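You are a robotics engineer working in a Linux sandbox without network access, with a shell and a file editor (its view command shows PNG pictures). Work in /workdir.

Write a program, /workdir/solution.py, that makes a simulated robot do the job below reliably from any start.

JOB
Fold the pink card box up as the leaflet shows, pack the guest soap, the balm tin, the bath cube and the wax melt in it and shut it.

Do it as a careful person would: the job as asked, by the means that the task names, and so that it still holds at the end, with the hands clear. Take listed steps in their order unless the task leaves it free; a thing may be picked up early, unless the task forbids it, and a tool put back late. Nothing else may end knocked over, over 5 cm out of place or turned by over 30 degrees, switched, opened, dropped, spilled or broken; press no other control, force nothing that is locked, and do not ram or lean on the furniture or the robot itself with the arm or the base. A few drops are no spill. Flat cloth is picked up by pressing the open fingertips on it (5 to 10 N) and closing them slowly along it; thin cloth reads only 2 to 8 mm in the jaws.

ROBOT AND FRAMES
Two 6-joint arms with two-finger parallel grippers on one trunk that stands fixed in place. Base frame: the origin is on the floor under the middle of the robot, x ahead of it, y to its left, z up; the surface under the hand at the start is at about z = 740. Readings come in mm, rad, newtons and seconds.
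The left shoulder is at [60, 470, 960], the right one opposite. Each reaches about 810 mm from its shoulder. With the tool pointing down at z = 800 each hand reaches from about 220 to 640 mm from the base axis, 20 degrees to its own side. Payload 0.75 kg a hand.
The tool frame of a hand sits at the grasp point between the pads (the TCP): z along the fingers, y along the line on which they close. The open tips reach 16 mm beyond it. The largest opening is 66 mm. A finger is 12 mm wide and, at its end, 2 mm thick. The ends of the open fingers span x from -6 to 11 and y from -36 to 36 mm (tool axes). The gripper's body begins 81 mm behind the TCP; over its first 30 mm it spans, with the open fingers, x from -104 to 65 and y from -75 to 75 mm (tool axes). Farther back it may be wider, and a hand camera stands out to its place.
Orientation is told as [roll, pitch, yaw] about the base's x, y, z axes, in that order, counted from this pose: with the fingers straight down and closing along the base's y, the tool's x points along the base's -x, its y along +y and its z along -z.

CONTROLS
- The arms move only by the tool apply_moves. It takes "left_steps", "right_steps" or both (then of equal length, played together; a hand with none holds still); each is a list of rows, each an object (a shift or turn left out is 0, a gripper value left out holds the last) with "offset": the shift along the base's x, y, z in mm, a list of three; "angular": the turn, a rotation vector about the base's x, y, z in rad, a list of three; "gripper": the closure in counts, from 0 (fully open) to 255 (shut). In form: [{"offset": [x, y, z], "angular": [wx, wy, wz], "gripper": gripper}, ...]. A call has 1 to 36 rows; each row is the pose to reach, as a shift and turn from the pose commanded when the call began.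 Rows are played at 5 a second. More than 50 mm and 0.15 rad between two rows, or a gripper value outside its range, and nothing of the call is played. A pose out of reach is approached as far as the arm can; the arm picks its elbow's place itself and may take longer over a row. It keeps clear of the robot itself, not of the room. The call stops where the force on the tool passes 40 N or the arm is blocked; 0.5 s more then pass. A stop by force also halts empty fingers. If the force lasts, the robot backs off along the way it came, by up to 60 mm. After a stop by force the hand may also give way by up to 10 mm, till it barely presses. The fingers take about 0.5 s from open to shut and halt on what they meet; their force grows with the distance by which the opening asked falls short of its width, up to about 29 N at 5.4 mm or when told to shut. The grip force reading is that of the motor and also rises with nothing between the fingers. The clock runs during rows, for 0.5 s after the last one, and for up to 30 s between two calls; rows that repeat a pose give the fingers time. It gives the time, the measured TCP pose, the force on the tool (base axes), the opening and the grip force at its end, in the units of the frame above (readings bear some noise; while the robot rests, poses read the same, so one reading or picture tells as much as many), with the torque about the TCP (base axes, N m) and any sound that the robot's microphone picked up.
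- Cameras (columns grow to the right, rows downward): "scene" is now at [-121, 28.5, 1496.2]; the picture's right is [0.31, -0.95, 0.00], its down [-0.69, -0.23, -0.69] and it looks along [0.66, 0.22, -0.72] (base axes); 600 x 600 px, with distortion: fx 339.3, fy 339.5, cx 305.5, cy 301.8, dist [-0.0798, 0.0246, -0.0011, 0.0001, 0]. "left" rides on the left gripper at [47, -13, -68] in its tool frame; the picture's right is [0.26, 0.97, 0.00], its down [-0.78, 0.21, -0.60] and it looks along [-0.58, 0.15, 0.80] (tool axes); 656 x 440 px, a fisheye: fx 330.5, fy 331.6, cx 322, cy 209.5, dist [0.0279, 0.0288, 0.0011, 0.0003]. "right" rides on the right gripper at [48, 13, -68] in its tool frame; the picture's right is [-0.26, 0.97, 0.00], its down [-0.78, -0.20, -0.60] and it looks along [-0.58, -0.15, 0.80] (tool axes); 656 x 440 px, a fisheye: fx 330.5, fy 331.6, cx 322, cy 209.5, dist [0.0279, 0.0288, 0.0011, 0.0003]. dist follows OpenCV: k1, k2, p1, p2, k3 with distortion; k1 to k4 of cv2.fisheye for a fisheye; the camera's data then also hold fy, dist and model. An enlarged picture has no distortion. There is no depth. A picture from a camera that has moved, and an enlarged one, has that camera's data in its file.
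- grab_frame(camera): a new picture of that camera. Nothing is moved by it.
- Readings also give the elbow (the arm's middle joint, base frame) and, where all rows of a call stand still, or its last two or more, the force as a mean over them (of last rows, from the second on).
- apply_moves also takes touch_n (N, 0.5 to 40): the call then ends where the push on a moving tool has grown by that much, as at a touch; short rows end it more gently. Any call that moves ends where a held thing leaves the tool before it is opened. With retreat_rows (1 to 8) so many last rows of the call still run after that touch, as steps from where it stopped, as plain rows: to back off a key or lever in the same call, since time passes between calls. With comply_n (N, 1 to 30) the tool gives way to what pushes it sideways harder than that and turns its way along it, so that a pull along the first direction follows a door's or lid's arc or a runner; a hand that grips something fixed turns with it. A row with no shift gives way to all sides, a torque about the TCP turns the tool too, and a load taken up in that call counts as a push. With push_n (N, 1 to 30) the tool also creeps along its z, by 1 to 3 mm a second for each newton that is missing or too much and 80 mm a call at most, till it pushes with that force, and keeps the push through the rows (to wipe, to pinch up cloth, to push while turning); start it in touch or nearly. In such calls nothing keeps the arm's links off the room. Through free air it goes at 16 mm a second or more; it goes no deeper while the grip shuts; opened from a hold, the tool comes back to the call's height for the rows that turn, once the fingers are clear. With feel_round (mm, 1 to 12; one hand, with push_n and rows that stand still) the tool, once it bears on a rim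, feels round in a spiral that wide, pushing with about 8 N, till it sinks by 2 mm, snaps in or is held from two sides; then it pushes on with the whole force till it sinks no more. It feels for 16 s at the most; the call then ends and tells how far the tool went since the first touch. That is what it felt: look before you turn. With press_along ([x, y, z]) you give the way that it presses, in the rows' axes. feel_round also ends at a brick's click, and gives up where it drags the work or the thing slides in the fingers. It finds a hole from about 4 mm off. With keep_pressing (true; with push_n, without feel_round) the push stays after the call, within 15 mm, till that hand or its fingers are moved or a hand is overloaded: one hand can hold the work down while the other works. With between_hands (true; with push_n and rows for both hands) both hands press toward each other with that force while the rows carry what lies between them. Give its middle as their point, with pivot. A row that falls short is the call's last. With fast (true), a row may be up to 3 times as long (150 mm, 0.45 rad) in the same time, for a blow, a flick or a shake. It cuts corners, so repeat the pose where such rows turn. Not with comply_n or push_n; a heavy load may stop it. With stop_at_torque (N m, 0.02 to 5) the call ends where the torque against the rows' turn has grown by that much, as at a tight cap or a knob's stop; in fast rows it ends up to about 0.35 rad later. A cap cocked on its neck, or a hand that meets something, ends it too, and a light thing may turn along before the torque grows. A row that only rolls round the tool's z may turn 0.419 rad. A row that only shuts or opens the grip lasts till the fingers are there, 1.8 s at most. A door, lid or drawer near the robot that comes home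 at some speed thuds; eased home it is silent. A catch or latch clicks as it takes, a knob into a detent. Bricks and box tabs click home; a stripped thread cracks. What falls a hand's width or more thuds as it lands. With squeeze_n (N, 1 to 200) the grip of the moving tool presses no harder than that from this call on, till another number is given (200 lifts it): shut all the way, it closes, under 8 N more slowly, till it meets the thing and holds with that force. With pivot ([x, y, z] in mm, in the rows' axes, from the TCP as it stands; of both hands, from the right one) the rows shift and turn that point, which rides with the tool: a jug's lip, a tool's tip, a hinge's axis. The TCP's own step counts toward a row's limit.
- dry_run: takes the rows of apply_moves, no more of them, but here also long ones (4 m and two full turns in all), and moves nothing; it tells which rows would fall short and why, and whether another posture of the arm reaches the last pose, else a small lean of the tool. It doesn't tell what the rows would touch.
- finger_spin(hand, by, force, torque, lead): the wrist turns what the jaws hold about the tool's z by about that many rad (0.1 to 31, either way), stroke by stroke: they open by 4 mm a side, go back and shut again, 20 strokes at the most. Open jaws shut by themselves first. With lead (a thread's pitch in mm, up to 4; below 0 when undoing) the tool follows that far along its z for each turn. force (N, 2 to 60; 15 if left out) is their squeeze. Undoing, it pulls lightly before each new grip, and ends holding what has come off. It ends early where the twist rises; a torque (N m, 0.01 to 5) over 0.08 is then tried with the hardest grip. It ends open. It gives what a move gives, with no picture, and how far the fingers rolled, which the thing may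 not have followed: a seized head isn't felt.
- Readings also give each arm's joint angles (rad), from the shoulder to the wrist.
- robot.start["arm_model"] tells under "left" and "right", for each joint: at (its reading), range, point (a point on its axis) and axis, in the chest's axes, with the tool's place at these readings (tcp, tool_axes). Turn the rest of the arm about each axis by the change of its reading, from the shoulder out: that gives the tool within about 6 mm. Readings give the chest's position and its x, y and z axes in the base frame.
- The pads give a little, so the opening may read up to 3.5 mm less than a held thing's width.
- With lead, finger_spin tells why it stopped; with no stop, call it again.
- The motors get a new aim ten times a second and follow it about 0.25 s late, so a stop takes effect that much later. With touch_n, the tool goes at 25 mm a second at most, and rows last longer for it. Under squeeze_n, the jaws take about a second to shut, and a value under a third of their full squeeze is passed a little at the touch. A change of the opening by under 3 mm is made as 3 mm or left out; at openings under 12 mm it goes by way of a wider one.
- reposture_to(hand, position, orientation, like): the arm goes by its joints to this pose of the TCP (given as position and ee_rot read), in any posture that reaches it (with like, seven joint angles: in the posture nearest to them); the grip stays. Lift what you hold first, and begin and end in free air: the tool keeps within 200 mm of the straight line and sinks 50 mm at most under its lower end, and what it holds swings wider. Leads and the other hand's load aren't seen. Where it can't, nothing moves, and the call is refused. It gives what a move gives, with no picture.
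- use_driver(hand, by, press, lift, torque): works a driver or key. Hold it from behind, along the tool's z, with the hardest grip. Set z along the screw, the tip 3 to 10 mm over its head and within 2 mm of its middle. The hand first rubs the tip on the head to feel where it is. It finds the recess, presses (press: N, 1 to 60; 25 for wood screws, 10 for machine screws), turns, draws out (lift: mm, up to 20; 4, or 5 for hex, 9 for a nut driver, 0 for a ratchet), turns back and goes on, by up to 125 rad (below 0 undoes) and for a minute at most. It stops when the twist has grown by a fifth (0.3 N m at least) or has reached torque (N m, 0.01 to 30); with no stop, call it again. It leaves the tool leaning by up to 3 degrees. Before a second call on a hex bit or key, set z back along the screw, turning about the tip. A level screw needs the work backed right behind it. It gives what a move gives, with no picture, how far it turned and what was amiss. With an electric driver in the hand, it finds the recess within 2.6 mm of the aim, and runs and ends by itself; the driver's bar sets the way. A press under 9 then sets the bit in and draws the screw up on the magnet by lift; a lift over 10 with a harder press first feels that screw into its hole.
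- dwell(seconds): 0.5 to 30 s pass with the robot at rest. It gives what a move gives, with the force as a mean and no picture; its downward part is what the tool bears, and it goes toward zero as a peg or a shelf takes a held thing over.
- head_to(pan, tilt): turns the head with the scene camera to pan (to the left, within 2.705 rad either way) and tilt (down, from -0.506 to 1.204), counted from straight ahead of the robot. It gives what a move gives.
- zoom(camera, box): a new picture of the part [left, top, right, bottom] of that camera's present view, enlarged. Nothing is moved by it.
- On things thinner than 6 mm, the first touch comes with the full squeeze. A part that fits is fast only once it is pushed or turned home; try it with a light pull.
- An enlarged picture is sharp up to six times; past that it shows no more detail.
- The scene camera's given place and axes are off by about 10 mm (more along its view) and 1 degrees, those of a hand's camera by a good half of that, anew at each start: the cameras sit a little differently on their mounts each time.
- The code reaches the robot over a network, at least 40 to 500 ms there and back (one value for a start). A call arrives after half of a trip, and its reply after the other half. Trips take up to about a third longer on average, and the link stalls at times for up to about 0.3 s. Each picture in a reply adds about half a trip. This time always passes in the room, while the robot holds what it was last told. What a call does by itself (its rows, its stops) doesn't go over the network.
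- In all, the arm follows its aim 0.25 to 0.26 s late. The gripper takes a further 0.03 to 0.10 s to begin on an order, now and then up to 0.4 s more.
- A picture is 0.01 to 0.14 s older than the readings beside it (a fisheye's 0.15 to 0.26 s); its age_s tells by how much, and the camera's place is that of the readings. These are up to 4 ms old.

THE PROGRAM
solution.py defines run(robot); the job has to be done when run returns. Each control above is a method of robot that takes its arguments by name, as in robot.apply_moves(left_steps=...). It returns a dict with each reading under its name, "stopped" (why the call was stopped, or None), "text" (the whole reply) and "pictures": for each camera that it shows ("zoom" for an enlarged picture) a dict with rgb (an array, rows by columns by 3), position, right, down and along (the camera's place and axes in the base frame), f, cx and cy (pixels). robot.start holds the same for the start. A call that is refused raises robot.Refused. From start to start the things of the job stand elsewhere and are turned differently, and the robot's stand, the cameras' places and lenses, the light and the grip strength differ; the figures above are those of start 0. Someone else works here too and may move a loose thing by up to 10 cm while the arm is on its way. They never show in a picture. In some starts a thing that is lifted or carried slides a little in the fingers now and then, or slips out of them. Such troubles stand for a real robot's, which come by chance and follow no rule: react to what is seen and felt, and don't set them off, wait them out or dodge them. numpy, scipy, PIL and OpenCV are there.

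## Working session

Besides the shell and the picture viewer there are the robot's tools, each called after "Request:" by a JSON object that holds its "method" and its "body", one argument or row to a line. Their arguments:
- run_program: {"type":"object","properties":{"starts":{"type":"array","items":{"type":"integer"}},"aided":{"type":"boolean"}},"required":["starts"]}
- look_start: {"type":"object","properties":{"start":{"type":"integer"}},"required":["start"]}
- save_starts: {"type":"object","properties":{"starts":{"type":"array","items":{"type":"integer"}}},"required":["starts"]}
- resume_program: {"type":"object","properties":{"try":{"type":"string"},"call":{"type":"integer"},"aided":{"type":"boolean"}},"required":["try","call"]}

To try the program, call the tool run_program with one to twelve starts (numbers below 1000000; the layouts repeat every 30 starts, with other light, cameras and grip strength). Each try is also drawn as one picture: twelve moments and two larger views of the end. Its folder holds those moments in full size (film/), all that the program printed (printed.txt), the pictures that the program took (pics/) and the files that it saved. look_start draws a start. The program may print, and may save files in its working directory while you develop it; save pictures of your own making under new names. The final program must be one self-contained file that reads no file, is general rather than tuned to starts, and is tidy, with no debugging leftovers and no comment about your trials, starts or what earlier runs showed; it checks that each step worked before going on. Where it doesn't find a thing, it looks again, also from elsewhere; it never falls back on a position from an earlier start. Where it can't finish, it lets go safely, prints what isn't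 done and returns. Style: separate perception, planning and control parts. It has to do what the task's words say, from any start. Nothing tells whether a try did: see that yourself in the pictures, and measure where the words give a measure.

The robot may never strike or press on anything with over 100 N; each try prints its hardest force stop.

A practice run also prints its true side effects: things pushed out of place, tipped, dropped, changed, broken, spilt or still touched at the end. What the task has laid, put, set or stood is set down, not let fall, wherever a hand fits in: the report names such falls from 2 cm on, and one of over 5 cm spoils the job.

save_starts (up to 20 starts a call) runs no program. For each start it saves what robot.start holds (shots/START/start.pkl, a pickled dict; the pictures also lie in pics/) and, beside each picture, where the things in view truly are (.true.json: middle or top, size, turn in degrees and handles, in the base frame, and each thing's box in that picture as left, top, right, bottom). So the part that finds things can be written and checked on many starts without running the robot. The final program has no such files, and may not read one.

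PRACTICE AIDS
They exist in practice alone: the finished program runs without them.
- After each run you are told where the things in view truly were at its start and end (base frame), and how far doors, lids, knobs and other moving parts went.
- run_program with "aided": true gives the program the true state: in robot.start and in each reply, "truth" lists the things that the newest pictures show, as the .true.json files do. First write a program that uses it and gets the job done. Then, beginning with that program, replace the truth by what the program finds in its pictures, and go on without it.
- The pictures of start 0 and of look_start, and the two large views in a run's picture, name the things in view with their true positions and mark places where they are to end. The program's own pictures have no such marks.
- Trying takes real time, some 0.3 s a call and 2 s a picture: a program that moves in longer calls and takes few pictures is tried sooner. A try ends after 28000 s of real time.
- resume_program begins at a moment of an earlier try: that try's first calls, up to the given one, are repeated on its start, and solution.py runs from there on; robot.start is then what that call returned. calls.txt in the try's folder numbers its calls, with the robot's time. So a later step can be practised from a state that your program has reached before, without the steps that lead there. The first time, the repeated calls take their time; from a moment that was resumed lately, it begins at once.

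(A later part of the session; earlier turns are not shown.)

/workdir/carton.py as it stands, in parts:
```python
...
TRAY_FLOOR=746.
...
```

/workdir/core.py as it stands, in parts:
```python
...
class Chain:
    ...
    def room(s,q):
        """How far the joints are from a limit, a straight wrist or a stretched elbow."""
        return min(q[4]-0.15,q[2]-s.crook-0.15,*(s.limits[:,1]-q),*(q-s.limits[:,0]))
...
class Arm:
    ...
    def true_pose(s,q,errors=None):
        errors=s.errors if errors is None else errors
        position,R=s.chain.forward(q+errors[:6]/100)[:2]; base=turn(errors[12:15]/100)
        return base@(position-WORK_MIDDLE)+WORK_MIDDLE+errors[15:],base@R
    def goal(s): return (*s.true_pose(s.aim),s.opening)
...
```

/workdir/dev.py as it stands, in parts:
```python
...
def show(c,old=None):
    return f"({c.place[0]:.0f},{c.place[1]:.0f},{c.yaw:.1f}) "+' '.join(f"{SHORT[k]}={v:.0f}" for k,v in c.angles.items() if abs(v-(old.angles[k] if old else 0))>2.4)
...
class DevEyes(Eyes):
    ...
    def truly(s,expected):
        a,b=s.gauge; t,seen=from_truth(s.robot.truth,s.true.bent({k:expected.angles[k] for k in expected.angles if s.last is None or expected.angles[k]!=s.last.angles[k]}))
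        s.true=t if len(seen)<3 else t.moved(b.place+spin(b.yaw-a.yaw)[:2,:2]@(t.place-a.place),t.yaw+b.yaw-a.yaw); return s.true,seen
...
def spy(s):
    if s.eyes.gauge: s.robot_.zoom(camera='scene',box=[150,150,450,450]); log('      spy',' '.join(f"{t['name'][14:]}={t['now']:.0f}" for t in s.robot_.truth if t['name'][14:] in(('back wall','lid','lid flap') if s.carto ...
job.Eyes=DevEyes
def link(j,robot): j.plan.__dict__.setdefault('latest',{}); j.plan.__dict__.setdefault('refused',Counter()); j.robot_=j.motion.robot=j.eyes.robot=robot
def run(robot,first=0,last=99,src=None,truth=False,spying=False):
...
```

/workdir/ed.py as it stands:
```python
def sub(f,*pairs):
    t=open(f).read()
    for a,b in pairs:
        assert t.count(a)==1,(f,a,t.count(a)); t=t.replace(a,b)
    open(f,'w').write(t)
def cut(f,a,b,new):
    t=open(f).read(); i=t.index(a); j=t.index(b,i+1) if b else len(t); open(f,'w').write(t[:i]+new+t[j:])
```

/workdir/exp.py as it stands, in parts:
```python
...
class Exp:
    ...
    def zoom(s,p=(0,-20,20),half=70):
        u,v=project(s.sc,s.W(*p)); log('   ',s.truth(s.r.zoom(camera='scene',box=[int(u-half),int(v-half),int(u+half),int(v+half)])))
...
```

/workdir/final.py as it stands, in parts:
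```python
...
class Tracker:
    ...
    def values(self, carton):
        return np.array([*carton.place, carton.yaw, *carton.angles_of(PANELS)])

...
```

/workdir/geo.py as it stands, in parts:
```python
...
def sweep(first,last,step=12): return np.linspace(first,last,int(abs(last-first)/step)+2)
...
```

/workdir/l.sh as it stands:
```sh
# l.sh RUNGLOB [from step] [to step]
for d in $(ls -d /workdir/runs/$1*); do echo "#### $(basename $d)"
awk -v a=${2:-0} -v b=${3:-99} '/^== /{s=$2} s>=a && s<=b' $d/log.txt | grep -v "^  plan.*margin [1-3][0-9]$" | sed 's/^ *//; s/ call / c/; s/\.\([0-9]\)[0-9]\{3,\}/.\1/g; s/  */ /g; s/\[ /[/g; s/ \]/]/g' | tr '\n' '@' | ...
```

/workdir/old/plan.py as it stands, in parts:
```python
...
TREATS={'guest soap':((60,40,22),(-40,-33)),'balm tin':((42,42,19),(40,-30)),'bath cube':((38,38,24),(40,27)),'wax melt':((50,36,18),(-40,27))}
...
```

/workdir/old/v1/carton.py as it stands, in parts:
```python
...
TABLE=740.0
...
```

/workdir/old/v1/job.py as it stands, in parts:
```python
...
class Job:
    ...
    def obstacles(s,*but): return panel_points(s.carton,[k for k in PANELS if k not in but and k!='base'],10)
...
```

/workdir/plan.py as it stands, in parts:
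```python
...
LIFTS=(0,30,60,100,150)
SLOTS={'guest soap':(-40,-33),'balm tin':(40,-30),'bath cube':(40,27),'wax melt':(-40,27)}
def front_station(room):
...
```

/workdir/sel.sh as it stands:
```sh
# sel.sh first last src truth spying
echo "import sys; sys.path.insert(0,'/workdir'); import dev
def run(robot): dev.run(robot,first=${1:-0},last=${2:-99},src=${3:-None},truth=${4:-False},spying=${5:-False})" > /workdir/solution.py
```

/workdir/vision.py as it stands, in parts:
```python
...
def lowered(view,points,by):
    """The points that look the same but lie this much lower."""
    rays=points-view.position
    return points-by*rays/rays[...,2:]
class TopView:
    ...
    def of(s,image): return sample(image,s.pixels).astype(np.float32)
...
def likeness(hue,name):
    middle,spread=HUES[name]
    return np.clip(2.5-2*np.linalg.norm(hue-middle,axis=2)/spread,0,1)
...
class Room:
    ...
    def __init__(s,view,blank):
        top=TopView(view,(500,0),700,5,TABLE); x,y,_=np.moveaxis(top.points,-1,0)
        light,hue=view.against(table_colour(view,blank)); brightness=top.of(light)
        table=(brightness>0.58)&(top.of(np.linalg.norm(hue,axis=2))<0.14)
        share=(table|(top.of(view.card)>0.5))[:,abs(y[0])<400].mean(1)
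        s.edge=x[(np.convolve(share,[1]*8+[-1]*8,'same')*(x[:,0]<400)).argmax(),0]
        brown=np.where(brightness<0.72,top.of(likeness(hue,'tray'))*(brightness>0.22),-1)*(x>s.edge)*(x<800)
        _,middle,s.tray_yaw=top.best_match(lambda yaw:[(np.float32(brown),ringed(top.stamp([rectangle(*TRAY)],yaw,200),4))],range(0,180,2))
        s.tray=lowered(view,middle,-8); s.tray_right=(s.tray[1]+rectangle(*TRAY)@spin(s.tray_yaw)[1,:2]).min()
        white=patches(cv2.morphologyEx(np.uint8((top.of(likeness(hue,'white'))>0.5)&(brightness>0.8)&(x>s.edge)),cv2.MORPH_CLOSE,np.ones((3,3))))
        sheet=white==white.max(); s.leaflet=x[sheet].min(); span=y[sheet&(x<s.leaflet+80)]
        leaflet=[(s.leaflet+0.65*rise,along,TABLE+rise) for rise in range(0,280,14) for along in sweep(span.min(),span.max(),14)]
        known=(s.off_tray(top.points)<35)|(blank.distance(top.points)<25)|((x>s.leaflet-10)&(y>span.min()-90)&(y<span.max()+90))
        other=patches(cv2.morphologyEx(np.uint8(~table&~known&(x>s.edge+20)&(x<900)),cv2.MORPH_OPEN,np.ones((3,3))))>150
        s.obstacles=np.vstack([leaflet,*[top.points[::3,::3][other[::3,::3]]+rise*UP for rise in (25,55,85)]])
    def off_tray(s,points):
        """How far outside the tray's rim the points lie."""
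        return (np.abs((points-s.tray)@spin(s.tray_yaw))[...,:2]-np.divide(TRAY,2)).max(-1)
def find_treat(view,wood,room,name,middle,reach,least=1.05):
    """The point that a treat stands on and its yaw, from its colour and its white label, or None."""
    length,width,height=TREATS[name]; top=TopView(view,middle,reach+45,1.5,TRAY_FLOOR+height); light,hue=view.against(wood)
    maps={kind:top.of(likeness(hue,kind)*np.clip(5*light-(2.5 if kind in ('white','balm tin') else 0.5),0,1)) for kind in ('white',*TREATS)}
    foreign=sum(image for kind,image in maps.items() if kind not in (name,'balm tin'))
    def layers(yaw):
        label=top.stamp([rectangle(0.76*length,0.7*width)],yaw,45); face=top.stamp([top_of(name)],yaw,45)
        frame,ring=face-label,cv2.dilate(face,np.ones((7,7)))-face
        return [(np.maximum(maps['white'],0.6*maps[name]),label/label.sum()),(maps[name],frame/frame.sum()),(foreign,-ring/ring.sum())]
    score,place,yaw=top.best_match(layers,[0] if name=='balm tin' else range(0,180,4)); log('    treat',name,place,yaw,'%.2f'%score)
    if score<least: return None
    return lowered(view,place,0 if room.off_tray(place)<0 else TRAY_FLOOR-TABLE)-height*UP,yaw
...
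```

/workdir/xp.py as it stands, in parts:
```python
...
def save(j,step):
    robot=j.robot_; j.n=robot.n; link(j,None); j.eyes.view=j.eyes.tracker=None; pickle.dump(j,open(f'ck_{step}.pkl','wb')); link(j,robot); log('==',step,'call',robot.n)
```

```bash
cd /workdir && bash l.sh 101_start53 19; bash l.sh 101_start54 17; bash l.sh 101_start56 20
```

```text
#### 101_start53
== 19 c222 t 533.5 ; grip right 2.2 lag 4.2 ; 230 (408,-0,-23.9) B=25 L=14 P=44 
== 20 c230 t 550.6 ; 233 (406,4,-23.7)  ; treat guest soap [513.6 285.8 768.] 84.0 1.38 ; treat balm tin [629.1 -158.2 765.] 0.0 1.40 ; treat bath cube [380.1 299.3 770.] 76.0 1.53 ; treat wax melt [317.1 330.8 764.] 88.0 1.49 ; treat guest soap [515.6 286.3 768.] 84.0 1.58 ; held guest soap 39.4 ; put 39.4 3.3 ; !! SETBACK the left hand has no room ; 248 (406,4,-23.7)  ; 249 (406,4,-23.7)  ; treat guest soap [351.6 -9.7 768.] 64.0 1.37 ; treat balm tin [629.1 -158.2 765.] 0.0 1.40 ; treat bath cube [380.1 299.3 770.] 76.0 1.53 ; treat wax melt [317.1 330.8 764.] 88.0 1.48 ; !! SETBACK the left hand has no room ; 255 (406,4,-23.7)  ; 256 (406,4,-23.7)  ; treat guest soap [351.6 -9.7 768.] 64.0 1.38 ; treat balm tin [629.1 -158.2 765.] 0.0 1.40 ; treat bath cube [380.1 299.3 770.] 76.0 1.53 ; treat wax melt [317.1 330.8 764.] 88.0 1.49 ; !! SETBACK the left hand has no room ; 262 (406,4,-23.7)  ; 263 (406,4,-23.7)  ; treat guest soap [351.6 -9.7 768.] 64.0 1.37 ; treat balm tin [629.1 -158.2 765.] 0.0 1.40 ; treat bath cube [380.1 299.3 770.] 76.0 1.53 ; treat wax melt [317.1 330.8 764.] 88.0 1.49 ; !! SETBACK the left hand has no room ; 269 (406,4,-23.7)  ; 270 (406,4,-23.7)  ; treat guest soap [351.6 -9.8 768.] 64.0 1.37 ; treat balm tin [629.1 -158.3 765.] 0.0 1.40 ; treat bath cube [380.1 299.2 770.] 76.0 1.54 ; treat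 wax melt [317.1 330.7 764.] 88.0 1.47 ; !! SETBACK the left hand has no room ; 276 (406,4,-23.7)  ; 277 (406,4,-23.7)  ; treat guest soap [351.6 -9.8 768.] 64.0 1.38 ; treat balm tin [629.1 -158.3 765.] 0.0 1.40 ; treat bath cube [380.1 299.2 770.] 76.0 1.53 ; treat wax melt [317.1 330.7 764.] 88.0 1.50 ; !! SETBACK the left hand has no room ; 283 (406,4,-23.7)  ; 284 (406,4,-23.7)  ; treat guest soap [351.6 -9.7 768.] 64.0 1.37 ; treat balm tin [629.1 -158.2 765.] 0.0 1.40 ; treat bath cube [380.1 299.3 770.] 76.0 1.52 ; treat wax melt [317.1 330.8 764.] 88.0 1.50 ; !! SETBACK the left hand has no room ; 290 (406,4,-23.7)  ; !! UNFINISHED packing the treats
#### 101_start54
== 17 c213 t 554.9 ; grip right 1.8 lag 1.9 ; 222 (409,-1,-22.5) B=4 L=5 nw=88 
== 18 c222 t 583.1 ; grip right 1.8 lag 2.9 ; 229 (409,-1,-22.6) fw=92 
== 19 c229 t 603.3 ; grip right 2.3 lag 4.1 ; 237 (407,-3,-23.0) B=25 L=15 P=43 
== 20 c237 t 623.0 ; 240 (406,0,-23.0)  ; treat guest soap [380.9 269.2 768.] 96.0 1.45 ; treat balm tin [449.9 249.7 765.] 0.0 1.67 ; treat bath cube [512.9 279.7 770.] 88.0 1.51 ; treat wax melt [581.9 261.7 764.] 100.0 1.41 ; treat guest soap [382.9 271.2 768.] 96.0 1.44 ; held guest soap 39.3 ; put 39.3 1.5 ; treat balm tin [451.9 250.2 765.] 0.0 1.71 ; held balm tin 40.9 ; put 40.9 2.2 ; treat bath cube [514.9 281.7 770.] 88.0 1.50 ; held bath cube 37.5 ; put 37.5 1.5 ; treat wax melt [583.9 263.7 764.] 100.0 1.48 ; held wax melt 35.4 ; put 35.4 1.4 ; 283 (406,0,-23.0)  ; treat guest soap [352.3 -16. 768.] 64.0 1.31 ; treat balm tin [427.3 -43. 765.] 0.0 1.65 ; treat bath cube [449.8 8. 770.] 60.0 1.43 ; treat wax melt [376.3 39.5 764.] 64.0 1.33
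== 21 c284 t 738.4 ; 289 (407,0,-22.9) B=90 L=65  ; 306 (417,14,-23.0) B=49 L=51 P=101 ERR d(-1.7,6.9,3.5) tilt-21 P+71  ; 311 (417,14,-23.0) B=86 L=72 P=30  ; 326 (425,27,-22.8) B=49 L=52 P=96 ERR d(5.7,2.1,11.3) tilt-8  ; 331 (443,35,-16.3) B=82 L=58 P=28 ERR fbe-28  ; 346 (450,49,-16.3) B=49 L=53 P=101  ; !! UNFINISHED folding the back wall and lid
#### 101_start56
== 20 c318 t 701.6 ; 321 (407,1,-24.0)  ; treat guest soap [388.5 277.4 768.] 96.0 1.50 ; treat balm tin [456. 253.4 765.] 0.0 1.62 ; treat bath cube [522. 280.4 770.] 76.0 1.54 ; treat wax melt [589.5 257.9 764.] 96.0 1.41 ; treat guest soap [374. 241.9 768.] 96.0 1.49 ; !! SETBACK the guest soap has moved ; 329 (407,1,-24.0)  ; 330 (407,1,-24.0)  ; treat guest soap [373.5 239.9 768.] 96.0 1.49 ; treat balm tin [456. 253.4 765.] 0.0 1.62 ; treat bath cube [522. 280.4 770.] 76.0 1.54 ; treat wax melt [589.5 257.9 764.] 96.0 1.41 ; treat guest soap [375.5 240.4 768.] 96.0 1.57 ; held guest soap 40.0 ; put 40.0 0.3 ; treat balm tin [459.5 253.9 765.] 0.0 1.52 ; held balm tin 41.1 ; put 40.7 3.3 ; treat bath cube [524. 280.9 770.] 76.0 1.65 ; held bath cube 38.1 ; put 38.1 2.2 ; treat wax melt [590. 261.4 764.] 100.0 1.44 ; held wax melt 35.1 ; put 35.5 8.7 ; 373 (407,1,-24.0)  ; treat guest soap [354. -16.7 768.] 64.0 1.33 ; treat balm tin [424.5 -40.7 765.] 0.0 1.63 ; treat bath cube [448.5 7.3 770.] 76.0 1.49 ; treat wax melt [384. 37.3 764.] 80.0 1.20
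== 21 c374 t 813.5 ; 379 (408,1,-23.9) B=87 L=68  ; 394 (409,3,-23.4) L=93 P=88 L~
== 22 c394 t 851.2
```

```bash
cd /workdir && for n in 51 52 53 54 55 56; do echo "## $n"; grep -n '!!' runs/101_start$n/log.txt | cut -c1-120 | tr '\n' ';'; echo; done; bash l.sh 101_start56 0 19
```

```text
## 51

## 52
64:  !! SETBACK stopped in row 2 (right hand): the force on the tool passed its limit at 40 N (the readings are from aft;
## 53
114:  !! SETBACK the left hand has no room;121:  !! SETBACK the left hand has no room;128:  !! SETBACK the left hand has no room;135:  !! SETBACK the left hand has no room;142:  !! SETBACK the left hand has no room;149:  !! SETBACK the left hand has no room;156:  !! SETBACK the left hand has no room;158:!! UNFINISHED packing the treats;
## 54
145:!! UNFINISHED folding the back wall and lid;
## 55
55:  !! SETBACK the left hand cannot reach;62:  !! SETBACK the blank did not rise;139:  !! SETBACK the balm tin has moved;
## 56
26:  !! SETBACK the carton cannot be made out;33:  !! SETBACK the blank did not rise;74:  !! SETBACK the blank did not rise;150:  !! SETBACK the guest soap has moved;
#### 101_start56
== 0 c0 t 0 ; calibration [1.7 0.8 1. 5.3 1.2 1.9 1.3 1. 1.7 1. 2.5 1.] ; calibration [1.4 0.9 0.6 1.4 1.6 1.3 1. 1.7 1. 2.5 1.] ; room edge 310.0 leaflet 675.0 tray [483.6 262.2 748.] 178.0 right 192 (467,-61,3.3)  ; gauge d(-5.8,-2.6,-0.4) 
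== 1 c33 t 86.0 ; 38 (413,-33,38.2)  ; 44 (408,-41,34.1) 
== 2 c44 t 125.2 ; 48 (408,-42,34.1)  ; 55 (408,-41,33.6) L=5  ; 62 (408,-41,33.5) L=31 
== 3 c62 t 156.2 ; 69 (408,-42,33.9) tilt=8 L=8  ; grip left 6.3 lag 2.6 ; 79 (382,-58,33.6) tilt=-0 L=20 fs=24  ; !! SETBACK the carton cannot be made out ; 90 (369,-78,31.9)  ; 95 (417,-38,36.4)  ; 99 (418,-40,36.5) tilt=3 L=4  ; !! SETBACK the blank did not rise ; 104 (418,-40,36.1) tilt=-0 L=10  ; 107 (418,-39,36.1) L=13  ; 114 (418,-40,36.1) L=32  ; 120 (417,-39,36.8) tilt=8 L=10  ; grip left 2.2 lag 7.9 ; 127 (417,-42,36.8) tilt=-0 L=21 fs=56  ; 129 (413,-44,38.2) tilt=19  ; grip right 3.0 lag 1.2 ; 137 (412,-47,37.7) tilt=1 ns=56  ; 139 (411,-47,37.7) ns=52 
== 4 c139 t 321.0 ; 143 (412,-47,37.8)  ; 150 (414,-46,36.9) ns=75 q0.90 ; F154l=35 ; 157 (415,-46,36.9) ns=84 nfe=-32 nbe=-32 
== 5 c157 t 347.4 ; 164 (414,-46,37.2) fs=76 fbe=-2  ; F167l=32 ; 171 (414,-47,37.2) fs=87 ffe=-36 fbe=-37 
== 6 c171 t 368.6 ; grip left 1.9 lag 2.1 ; 177 (414,-46,36.6) nfe=74 
== 7 c177 t 389.6 ; grip left 1.9 lag 1.6 ; 183 (413,-46,36.9) ffe=76 
== 8 c183 t 407.1 ; 189 (411,-50,36.9) tilt=4 L=4 ERR d(1.7,0.3,-0.1)  ; !! SETBACK the blank did not rise ; 194 (410,-49,36.5) tilt=-0 T=-6 L=10  ; 198 (410,-49,36.4)  ; 205 (410,-49,36.4) L=32  ; 211 (409,-49,37.4) tilt=10 L=10 ERR d(1.6,0.1,0.0)  ; grip left 2.6 lag 2.2 ; F216r=35 ; 217 (413,-53,38.1) tilt=-0 F=16 T=16 I=16 L=20  ; F219r=32 ; 220 (413,-53,38.1) F=23 T=49 I=7 fs=83 
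== 9 c220 t 488.4 ; 225 (414,-53,38.1) F=44 I=1 ERR T+6 I-7 
== 10 c225 t 497.6 ; 234 (416,-54,38.0) F=70 T=62 I=33 nfe=80 ERR F-22 T+12 I-12 ffe-19 nfe-17  ; width 9.6 ; text: heard: click, click ; width 11.1 heard: click, click ; 243 (417,-54,38.2) F=88 T=85 I=104 fs=90 ffe=90 ns=89 nfe=90 
== 11 c243 t 519.1 ; grip left 8.5 lag 2.3 ; 250 (409,2,-21.5) T=80 I=100 
== 12 c250 t 532.9 ; 254 (409,2,-21.5)  ; grip left 1.9 lag 1.8 ; 260 (410,3,-22.3) nbe=85 
== 13 c260 t 563.0 ; 266 (410,1,-22.0)  ; grip right 1.9 lag 0.4 ; 272 (412,-1,-23.0) fbe=84 fbe~ ; 274 (412,-1,-23.0) 
== 14 c274 t 597.1
== 15 c274 t 597.1 ; 279 (411,2,-23.7)  ; grip right 1.9 lag 2.0 ; 286 (411,1,-23.7) B=25 L=27 
== 16 c286 t 619.9 ; grip right 1.9 lag 2.2 ; 293 (411,0,-23.8) fw=55 
== 17 c293 t 637.1 ; grip right 1.9 lag 1.9 ; 302 (412,-0,-23.5) B=4 L=4 nw=88 nw~ ; 304 (411,0,-23.5) nw~
== 18 c304 t 666.6 ; grip right 1.9 lag 2.8 ; 310 (411,0,-23.6) fw=91 
== 19 c310 t 684.5 ; grip right 2.2 lag 5.5 ; 318 (409,-3,-24.1) B=26 L=16 P=43 
```

```bash
cd /workdir && cat lk.py; ls runs/101_start53/pics | tail -32 | tr '\n' ' '; ls runs/101_start54/pics | tail -14 | tr '\n' ' '; ls runs/101_start56/pics | tail -24 | tr '\n' ' '; sed -n 285,312p runs/101_start54/calls.txt | cut -c1-200
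```

```text
# dataset of looks
import sys,pickle,glob,os; sys.path.insert(0,'/workdir')
from dev import *
from PIL import Image
def looks(run):
    out=[]
    for d in sorted(glob.glob(f'/workdir/runs/{run}*')):
        if not os.path.exists(d+'/looks.pkl'): continue
        f=open(d+'/looks.pkl','rb'); files=sorted(glob.glob(d+'/pics/*zoom.png'),key=lambda p:int(os.path.basename(p).split('_')[0])); calls=[int(l.split()[0]) for l in open(d+'/calls.txt') if ' zoom' in l]; pics=dict(zip(calls[::-1],files[::-1]))
        while True:
            try: L=pickle.load(f)
            except EOFError: break
            L['dir']=os.path.basename(d); L['file']=pics.get(L['n']); out.append(L)
    return out
def view_of(L):
    P={**L['picture'],'rgb':np.array(Image.open(L['file']).convert('RGB'))}; k=1100/P['f']
    if k<.9:
        n=int(600*k); k=n/600; P.update(rgb=cv2.resize(P['rgb'],(n,n),interpolation=cv2.INTER_AREA),f=P['f']*k,cx=(P['cx']+.5)*k-.5,cy=(P['cy']+.5)*k-.5)
        if 'fy' in P: P['fy']*=k
    return View(P,L['camera'])
def draw(im,view,c,col):
    k=im.shape[0]/view.rgb.shape[0]
    for name,(*_,o) in PANELS.items():
        cv2.polylines(im,[np.int32(((view.project(c.at(name,np.pad(o,((0,0),(0,1)))))+.5)*k-.5)*16)],True,col,1,cv2.LINE_AA,4)
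def sheet(items,cols,S,path='/workdir/tmp/a.png'):
    W=np.zeros((((len(items)+cols-1)//cols)*S,cols*S,3),np.uint8)
    for i,(L,cs) in enumerate(items):
        v=view_of(L); im=cv2.resize(v.picture['rgb'],(S,S),interpolation=cv2.INTER_AREA)
        for c,col in cs: draw(im,v,c,col)
        cv2.putText(im,f"{L['dir'][:3]}/{L['dir'][9:]} {L['n']}",(3,14),0,.5,(255,255,0),1); W[i//cols*S:(i//cols+1)*S,i%cols*S:(i%cols+1)*S]=im
    Image.fromarray(W).save(path)
if __name__=='__main__':
    Ls=looks(sys.argv[1]); ns=[int(a) for a in sys.argv[4:]]
    sheet([(L,[]) for L in Ls if not ns or L['n'] in ns],int(sys.argv[2]),int(sys.argv[3]))
298_zoom.json 298_zoom.png 299_zoom.json 299_zoom.png 300_zoom.json 300_zoom.png 305_zoom.json 305_zoom.png 306_zoom.json 306_zoom.png 307_zoom.json 307_zoom.png 313_zoom.json 313_zoom.png 314_zoom.json 314_zoom.png 315_zoom.json 315_zoom.png 320_zoom.json 320_zoom.png 321_zoom.json 321_zoom.png 322_zoom.json 322_zoom.png 327_zoom.json 327_zoom.png 328_zoom.json 328_zoom.png 329_zoom.json 329_zoom.png 335_zoom.json 335_zoom.png 352_zoom.json 352_zoom.png 353_zoom.json 353_zoom.png 354_zoom.json 354_zoom.png 359_zoom.json 359_zoom.png 375_zoom.json 375_zoom.png 381_zoom.json 381_zoom.png 396_zoom.json 396_zoom.png 370_left.json 370_left.png 375_zoom.json 375_zoom.png 376_zoom.json 376_zoom.png 377_zoom.json 377_zoom.png 380_left.json 380_left.png 390_left.json 390_left.png 402_left.json 402_left.png 412_left.json 412_left.png 421_zoom.json 421_zoom.png 422_zoom.json 422_zoom.png 428_zoom.json 428_zoom.png 443_zoom.json 443_zoom.png 285 745.8 s apply_moves
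286 747.6 s apply_moves
287 749.1 s apply_moves
288 753.6 s apply_moves
289 754.0 s zoom
290 758.5 s apply_moves
291 759.9 s apply_moves
292 762.8 s apply_moves
293 764.2 s apply_moves
294 765.7 s apply_moves
295 767.2 s apply_moves
296 768.9 s apply_moves
297 770.6 s apply_moves
298 772.5 s apply_moves
299 774.1 s apply_moves
300 775.8 s apply_moves
301 777.3 s apply_moves
302 779.2 s apply_moves
303 783.3 s apply_moves
304 783.7 s zoom
305 784.9 s zoom
306 785.5 s zoom
307 791.4 s apply_moves
308 793.3 s apply_moves
309 794.8 s apply_moves
310 798.1 s apply_moves
311 798.4 s zoom
312 803.6 s apply_moves
```

```bash
cd /workdir && python3 - <<'E'
from PIL import Image
fs=['runs/101_start53/pics/299_zoom.png','runs/101_start54/pics/359_zoom.png','runs/101_start54/pics/375_zoom.png','runs/101_start56/pics/422_zoom.png']
import glob
a=sorted(glob.glob('runs/101_start54/pics/*zoom.png'))[-12:]; print(a)
E
python3 lk.py 101_start54 3 500 283 289 306 311 326 331; cp tmp/a.png tmp/b.png; python3 - <<'E'
from PIL import Image
import glob
W=Image.new('RGB',(1400,700))
for i,f in enumerate(['/workdir/runs/101_start53/pics/300_zoom.png','/workdir/runs/101_start56/pics/421_zoom.png']): W.paste(Image.open(f).convert('RGB').resize((700,700)),(700*i,0))
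W.save('/workdir/tmp/a.png')
E
```

```text
['runs/101_start54/pics/284_zoom.png', 'runs/101_start54/pics/285_zoom.png', 'runs/101_start54/pics/330_zoom.png', 'runs/101_start54/pics/331_zoom.png', 'runs/101_start54/pics/336_zoom.png', 'runs/101_start54/pics/352_zoom.png', 'runs/101_start54/pics/353_zoom.png', 'runs/101_start54/pics/354_zoom.png', 'runs/101_start54/pics/359_zoom.png', 'runs/101_start54/pics/375_zoom.png', 'runs/101_start54/pics/381_zoom.png', 'runs/101_start54/pics/396_zoom.png']
```

View /workdir/tmp/a.png

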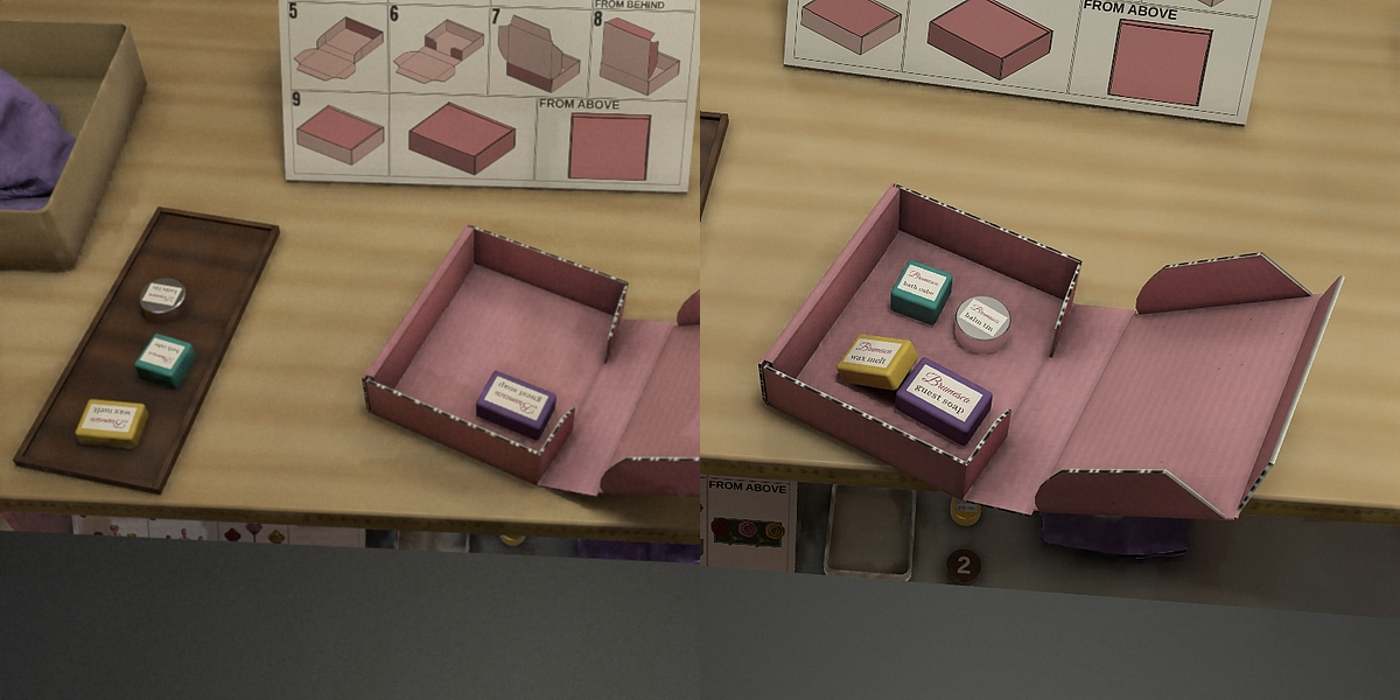

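View /workdir/tmp/b.png

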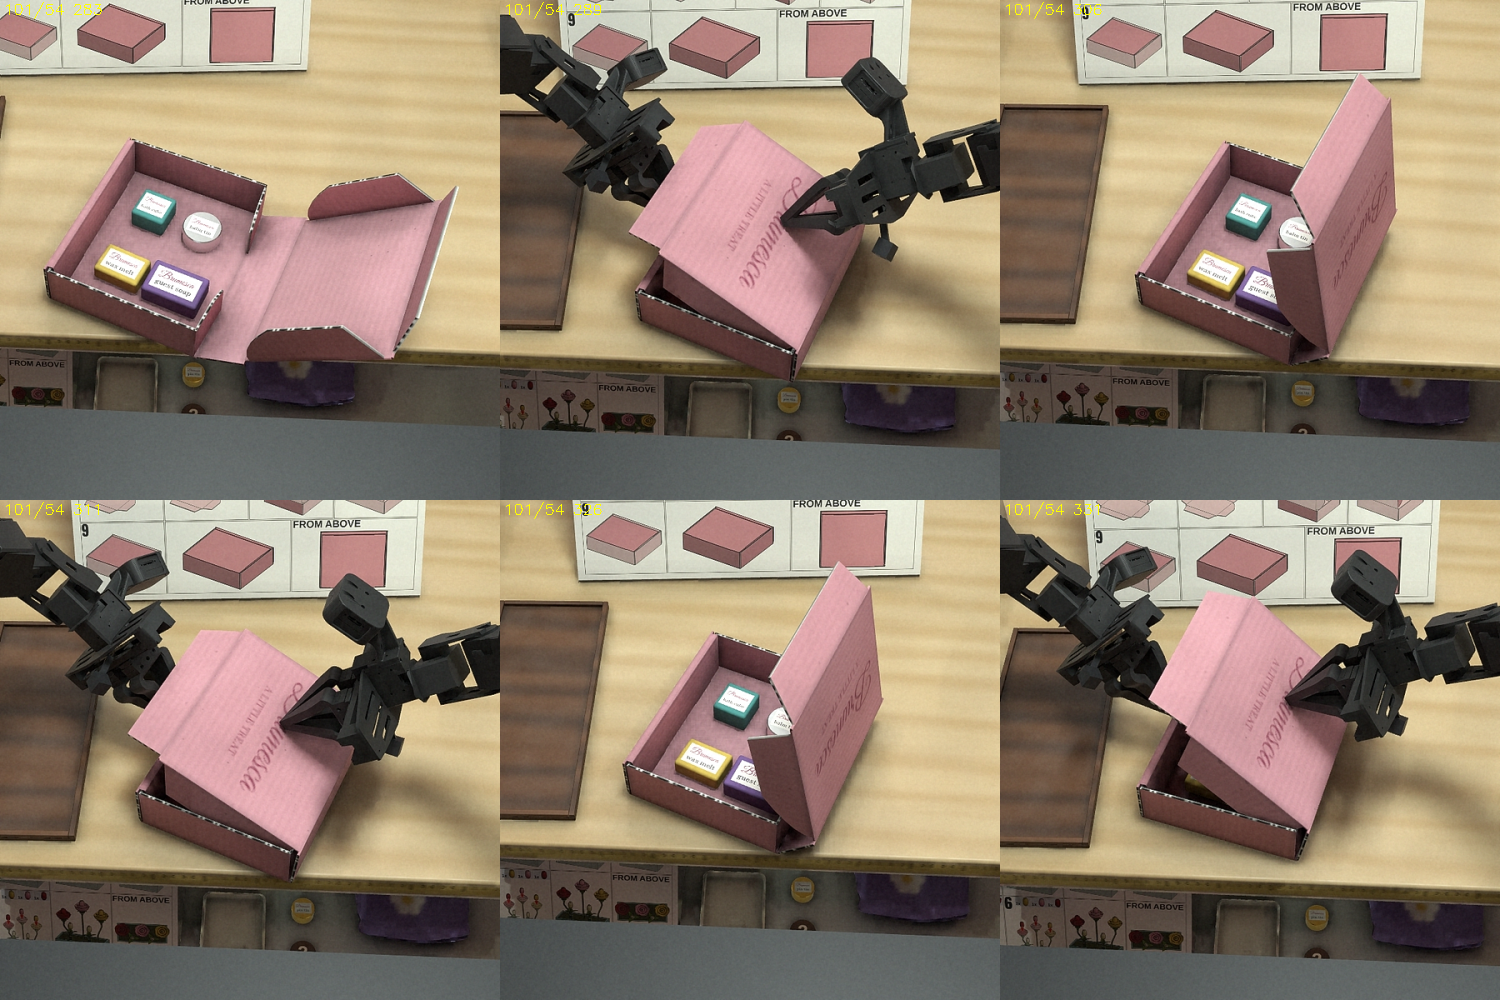

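```bash
cd /workdir && python3 - <<'E'
from ed import *
sub('vision.py',("s.leaflet=x[sheet].min(); span=y[sheet&(x<s.leaflet+80)]","s.leaflet=x[sheet].min(); span=y[sheet&(x<s.leaflet+80)]; s.span=span.min(),span.max()"),
("for along in sweep(span.min(),span.max(),14)]","for along in sweep(*s.span,14)]"),
("|((x>s.leaflet-10)&(y>span.min()-90)&(y<span.max()+90))","|s.at_leaflet(top.points,90)"),
("    def off_tray(s,points):","""    def at_leaflet(s,points,aside):
        return (points[...,0]>s.leaflet-10)&(points[...,1]>s.span[0]-aside)&(points[...,1]<s.span[1]+aside)
    def off_tray(s,points):"""),
("    maps={kind:top.of(likeness(hue,kind)*np.clip(5*light-(2.5 if kind in ('white','balm tin') else 0.5),0,1)) for kind in ('white',*TREATS)}",
"""    free=~room.at_leaflet(lowered(view,top.points,TRAY_FLOOR+height-TABLE),15)
    maps={kind:free*top.of(likeness(hue,kind)*np.clip(5*light-(2.5 if kind in ('white','balm tin') else 0.5),0,1)) for kind in ('white',*TREATS)}"""))
sub('plan.py',("SLOTS={'guest soap':(-40,-33),'balm tin':(40,-30),'bath cube':(40,27),'wax melt':(-40,27)}","SLOTS={'guest soap':(-40,-37),'balm tin':(40,-34),'bath cube':(40,29),'wax melt':(-40,32)}"))
sub('dev.py',("def link(j,robot): ","def link(j,robot): j.eyes.room and j.eyes.room.__dict__.setdefault('span',(j.eyes.room.obstacles[0,1],j.eyes.room.obstacles[j.eyes.room.obstacles[:,2]==TABLE][:,1].max())); "),
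("s.robot_.zoom(camera='scene',box=[150,150,450,450]); log('      spy',","s.robot_.zoom(camera='scene',box=[200,220,420,440]); log('      spy',show(s.eyes.truly(s.carton)[0],s.carton),[(a.true_pose(a.q)[0]-a.goal()[0]).round() for a in s.arms.values()],*s.robot_.forces.values(),"))
E
cat xp.py; bash sel.sh 21 22 "'101_start54'" False True
```

```text
# experiment helpers
import sys; sys.path.insert(0,'/workdir')
from dev import *
def load(robot,src,step):
    robot=Counted(robot); j=pickle.load(open(glob.glob(f'/workdir/runs/{src}*/ck_{step}.pkl')[0],'rb')); robot.n=j.n; link(j,robot); return j
def peek(s,tag='',box=(200,170,400,370)):
    r=s.robot_.zoom(camera='scene',box=list(box)); t,seen=s.eyes.truly(s.carton); old=getattr(s,'peeked',None); s.peeked=t
    out=f'{tag} {show(t,old)}'
    for h,a in s.arms.items():
        d=(a.true_pose(a.q)[0]-a.goal()[0])@t.axes; f=s.robot_.forces.get(h,np.zeros(3))@t.axes
        out+=f' |{h[0]} lag {np.round(d).astype(int)} f {np.round(f).astype(int)}'
    log(out); return t
def tab(s,tag=''):
    r=s.robot_.zoom(camera='scene',box=[240,200,400,360]); T={t['name'][14:]:t.get('now') for t in r['truth'] if t['name'].startswith('pink card box')}
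    F,W,I=(T.get(k) if T.get(k) is not None else np.nan for k in FRONT)
    y=81.5+51*cos(F)+7*cos(F+W)+51.7*cos(F+W+I); z=51*sin(F)+7*sin(F+W)+51.7*sin(F+W+I)
    a=s.arms['left']; d=(a.true_pose(a.q)[0]-a.goal()[0])@s.carton.axes; f=s.robot_.forces.get('left',np.zeros(3))@s.carton.axes
    p,R=a.true_pose(a.q); tip=s.carton.local('base',p+TIP*R[:,2]); tilt=np.degrees(np.arcsin(-R[:,2]@s.carton.axes[:,1]))
    log(f"  {tag}: F{F:.0f} T{W:.0f} I{I:.0f} y{y:.1f} z{z:.1f} w{a.width} tip({tip[1]:.1f},{tip[2]:.1f}) tilt{tilt:.0f} f{np.round(f).astype(int)} s{T.get('right side')},{T.get('left side')} c{s.clicks()}")
def which(table):
    n=int(os.getcwd().split('start')[-1].split('_')[0].split('/')[0]); return table[n]
def save(j,step):
    robot=j.robot_; j.n=robot.n; link(j,None); j.eyes.view=j.eyes.tracker=None; pickle.dump(j,open(f'ck_{step}.pkl','wb')); link(j,robot); log('==',step,'call',robot.n)
```

Request:
{"method": "resume_program", "body": {
  "try": "101_start54",
  "call": 284,
  "aided": true
}}

```text
start 54: the program ran to its end; ended at 880 s after 79 calls; force stops 0; side effects: none; picture: runs/102_start54/film.png
truly, at the start (base frame, mm): pink card box middle [457.0, -28.0, 741.0], turned -171.0 degrees; guest soap middle [376.0, 271.0, 757.0], turned -84.0 degrees; pink card box inside top [458.0, -30.0, 743.0], turned -171.0 degrees; balm tin middle [445.0, 251.0, 755.0], turned -88.0 degrees; bath cube middle [510.0, 283.0, 758.0], turned -95.0 degrees; wax melt middle [578.0, 265.0, 755.0], turned -82.0 degrees; pink card box right side middle [337.0, -47.0, 741.0], turned to 0.0 degrees (shut 90.0, open 0.0); treat tray middle [477.0, 258.0, 745.0], turned -88.0 degrees; pink card box right back ear middle [353.0, -152.0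, 741.0], turned to 0.0 degrees (shut 90.0, open 0.0); pink card box right front ear middle [321.0, 60.0, 741.0], turned to -0.0 degrees (shut 90.0, open 0.0); pink card box back wall middle [474.0, -134.0, 741.0], turned to -0.0 degrees (shut 90.0, open 0.0); pink card box inner wall middle [433.0, 134.0, 741.0], turned to -0.0 degrees (shut 90.0, open 0.0); pink card box front wall middle [441.0, 78.0, 741.0], turned to -0.0 degrees (shut 90.0, open 0.0); pink card box right lid wing middle [379.0, -255.0, 741.0], turned to 0.0 degrees (shut 90.0, open 0.0); pink card box wall top middle [437.0, 106.0, 741.0], turned to -0.0 degrees (shut 90.0, open 0.0); pink card box lid middle [489.0, -235.0, 741.0], turned to 0.0 degrees (shut 90.0, open 0.0)
truly, at the end (base frame, mm): pink card box middle [433.0, 34.0, 741.0], turned 161.0 degrees; guest soap middle [383.0, 14.0, 754.0], turned -109.0 degrees; pink card box inside top [432.0, 33.0, 743.0], turned 161.0 degrees; balm tin middle [461.0, -3.0, 752.0], turned -101.0 degrees; bath cube middle [480.0, 46.0, 755.0], turned -111.0 degrees; wax melt middle [404.0, 72.0, 752.0], turned -111.0 degrees; treat tray middle [477.0, 258.0, 745.0], turned -88.0 degrees; pink card box right front ear middle [394.0, 130.0, 767.0], turned to 89.6 degrees (shut 90.0, open 0.0); pink card box wall top middle [458.0, 109.0, 793.0], turned to 84.5 degrees (shut 90.0, open 0.0); pink card box front wall middle [459.0, 112.0, 767.0], turned to 89.5 degrees (shut 90.0, open 0.0); pink card box inner wall middle [457.0, 105.0, 768.0], turned to 94.6 degrees (shut 90.0, open 0.0); blue jeans middle [681.0, -565.0, 780.0], its own corners (two of the hem, then the upper outer ends) [[550.0, -588.0, 785.0], [656.0, -664.0, 769.0], [760.0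, -664.0, 746.0], [707.0, -566.0, 750.0]], the middle of its top edge [765.0, -579.0, 745.0], 22% lying open; pink card box lid middle [401.0, -58.0, 855.0], turned to 53.1 degrees (shut 90.0, open 0.0); purple t-shirt middle [675.0, 494.0, 780.0], its own corners (two of the hem, then the upper outer ends) [[671.0, 414.0, 746.0], [652.0, 489.0, 745.0], [773.0, 510.0, 745.0], [602.0, 433.0, 747.0]], the middle of its top edge [727.0, 584.0, 745.0], 17% lying open; orders basket middle [685.0, -565.0, 782.0], turned 0.0 degrees; pink card box right side middle [341.0, 66.0, 767.0], turned to 89.5 degrees (shut 90.0, open 0.0)
truly, parts that move: pink card box right side turns from 90 (shut) to 0 (open) degrees: 0 at the start, 0 to 160.5 on the way, 89.5 at the end; pink card box right back ear turns from 90 (shut) to 0 (open) degrees: 0 at the start, -76.1 to 162.3 on the way, 89.3 at the end; pink card box right front ear turns from 90 (shut) to 0 (open) degrees: -0 at the start, -76.1 to 148.4 on the way, 89.6 at the end; pink card box back wall turns from 90 (shut) to 0 (open) degrees: -0 at the start, -3.1 to 90.5 on the way, 85.1 at the end; pink card box inner wall turns from 90 (shut) to 0 (open) degrees: -0 at the start, -0 to 110.6 on the way, 94.6 at the end; pink card box front wall turns from 90 (shut) to 0 (open) degrees: -0 at the start, -0 to 92.3 on the way, 89.5 at the end; pink card box right lid wing turns from 90 (shut) to 0 (open) degrees: 0 at the start, 0 to 169.2 on the way, 88.5 at the end; pink card box wall top turns from 90 (shut) to 0 (open) degrees: -0 at the start, -0.1 to 97.7 on the way, 84.5 at the end
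```

```bash
cd /workdir; ls runs | tail -2; cat runs/102*/log.txt | cut -c1-220 | head -40
```

```text
101_start56
102_start54
== 21 call 284 t 0
  plan left (0, -1) margin 30
  plan right (-15, 300) margin 30
    289 (407,0,-22.9) B=89 L=66  
      spy (406,1,-23.2) L=70 P=50 fbe=90 nbe=90 [array([ 2.,  2., -5.]), array([3., 2., 2.])] [11.6 -9.6 -0.6] [-2.1 -4.3  3.1] lid flap=50 back wall=90 lid=70
      spy (406,1,-23.2) L=75 fbe=90 nbe=90 [array([-0., -0., -3.]), array([3., 2., 2.])] [11.4 -7.1 -0.3] [-5.2 -5.4  0.8] back wall=90 lid flap=44 lid=75
      spy (407,3,-22.7) L=74 fbe=90 nbe=90 [array([-10., -11.,   2.]), array([6., 4., 5.])] [-7.6 10.2  1.6] [-2.1 -4.8  3.3] back wall=90 lid=74 lid flap=42
      spy (407,4,-22.4) L=82 fbe=90 nbe=90 [array([-11., -11.,   1.]), array([6., 5., 5.])] [ 1.3 -1.9  4.6] [-1.5 -3.4  3. ] back wall=90 lid=82 lid flap=42
      spy (407,4,-22.4) L=87 P=23 fbe=90 nbe=90 [array([-11., -11.,   4.]), array([6., 5., 5.])] [-1.8  0.6  8.3] [-3.2 -4.   2.6] back wall=90 lid=87 lid flap=23
      spy (416,17,-23.1) L=86 P=32 fbe=90 nbe=90 [array([-2.,  2., -5.]), array([5., 4., 3.])] [-10.8  10.    2.8] [ 0.7 -1.   0.3] back wall=90 lid=86 lid flap=32
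      spy (416,16,-23.0) L=85 P=32 fbe=90 nbe=90 [array([-1.,  2., -4.]), array([4., 4., 3.])] [-9.5 11.   1.1] [0.6 0.3 0.7] back wall=90 lid=85 lid flap=32
      spy (417,16,-23.1) L=89 P=12 fbe=90 nbe=90 [array([-1., -0.,  4.]), array([4., 4., 3.])] [-6.8  7.7 12.6] [ 0.6 -1.   0.5] back wall=90 lid=89 lid flap=12
    314 (417,15,-23.1) B=49 L=52 P=99 ERR d(-1.7,6.4,3.7) tilt-21 P+70 
  plan left (0, -1) margin 30
  plan right (-15, 270) margin 30
  !! SETBACK the carton cannot be made out
    329 (418,15,-22.6) B=52 P=28 fbe=54 fw=35 nbe=58 ERR d(5.4,2.7,10.8) tilt-7 fw-55 
  plan left (0, -1) margin 30
  plan right (-15, 270) margin 30
    336 (429,20,-18.7) B=83 L=71 P=24 ERR fbe-36 fw-56 q0.79
      spy (429,22,-18.6) T=84 I=95 B=86 L=75 P=37 fbe=90 fw=92 nbe=89 [array([-2., -0., -6.]), array([2., 1., 2.])] [11.1 -9.9 -0.2] [-3.  -3.9  3.4] back wall=86 lid flap=37 lid=75
      spy (429,22,-18.8) T=84 I=95 B=88 L=78 P=37 fbe=90 fw=92 nbe=90 [array([-5., -4., -4.]), array([3., 2., 2.])] [11.5 -9.2 -2.3] [-4.1 -3.5  0.7] back wall=88 lid flap=37 lid=78
      spy (429,23,-18.7) T=84 I=95 B=89 L=77 P=37 fbe=90 fw=92 nbe=90 [array([ -8., -10.,   1.]), array([4., 4., 4.])] [-7.8  7.9  1.5] [-2.1 -2.5  0.6] back wall=89 lid flap=37 lid=77
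      spy (429,23,-18.7) T=84 I=95 B=90 L=83 P=37 fbe=90 fw=92 nbe=90 [array([-11., -11.,  -2.]), array([5., 5., 5.])] [ 1.4 -1.8  3.9] [-2.4 -3.3  1.4] back wall=90 lid=83 lid flap=37
      spy (429,23,-18.6) T=84 I=95 B=90 L=88 P=16 fbe=90 fw=92 nbe=90 [array([-11., -12.,   3.]), array([5., 5., 5.])] [-0.5 -1.4  8.9] [-1.9 -2.7  1.4] back wall=90 lid=88 lid flap=16
      spy (436,35,-19.0) T=84 I=95 B=90 L=87 P=28 fbe=90 fw=92 nbe=90 [array([-2.,  1., -5.]), array([5., 5., 5.])] [-9.9  7.6  2.2] [2.4 0.5 1.9] back wall=90 lid=87 lid flap=28
      spy (436,35,-19.0) T=84 I=95 B=90 L=86 P=28 fbe=90 fw=92 nbe=90 [array([-2.,  1., -5.]), array([5., 5., 5.])] [-11.   10.3   1.1] [1.8 0.4 2.3] back wall=90 lid=86 lid flap=28
      spy (436,34,-19.2) T=84 I=95 B=88 L=91 P=6 fbe=90 fw=92 nbe=90 [array([-2., -1.,  3.]), array([4., 5., 4.])] [-11.6  12.   12.1] [1.4 0.7 1.5] back wall=88 lid=91 lid flap=6
    359 (437,34,-19.0) B=49 L=53 P=102  
!! UNFINISHED folding the back wall and lid
```

```bash
cd /workdir && ls runs/102_start54/pics/*.png | head -14 | tr '\n' ' '; python3 - <<'E'
from PIL import Image
import glob
fs=sorted(glob.glob('/workdir/runs/102_start54/pics/*zoom.png'),key=lambda p:int(p.split('/')[-1].split('_')[0]))[:7]
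W=Image.new('RGB',(1500,1000))
for i,f in enumerate(fs[1:7]): W.paste(Image.open(f).convert('RGB').resize((500,500)),(500*(i%3),500*(i//3)))
W.save('/workdir/tmp/a.png')
E
grep -h -A12 "^== 21" runs/0[6-9]*/log.txt | grep -h "spy" | head -30
```

```text
(no output)
```

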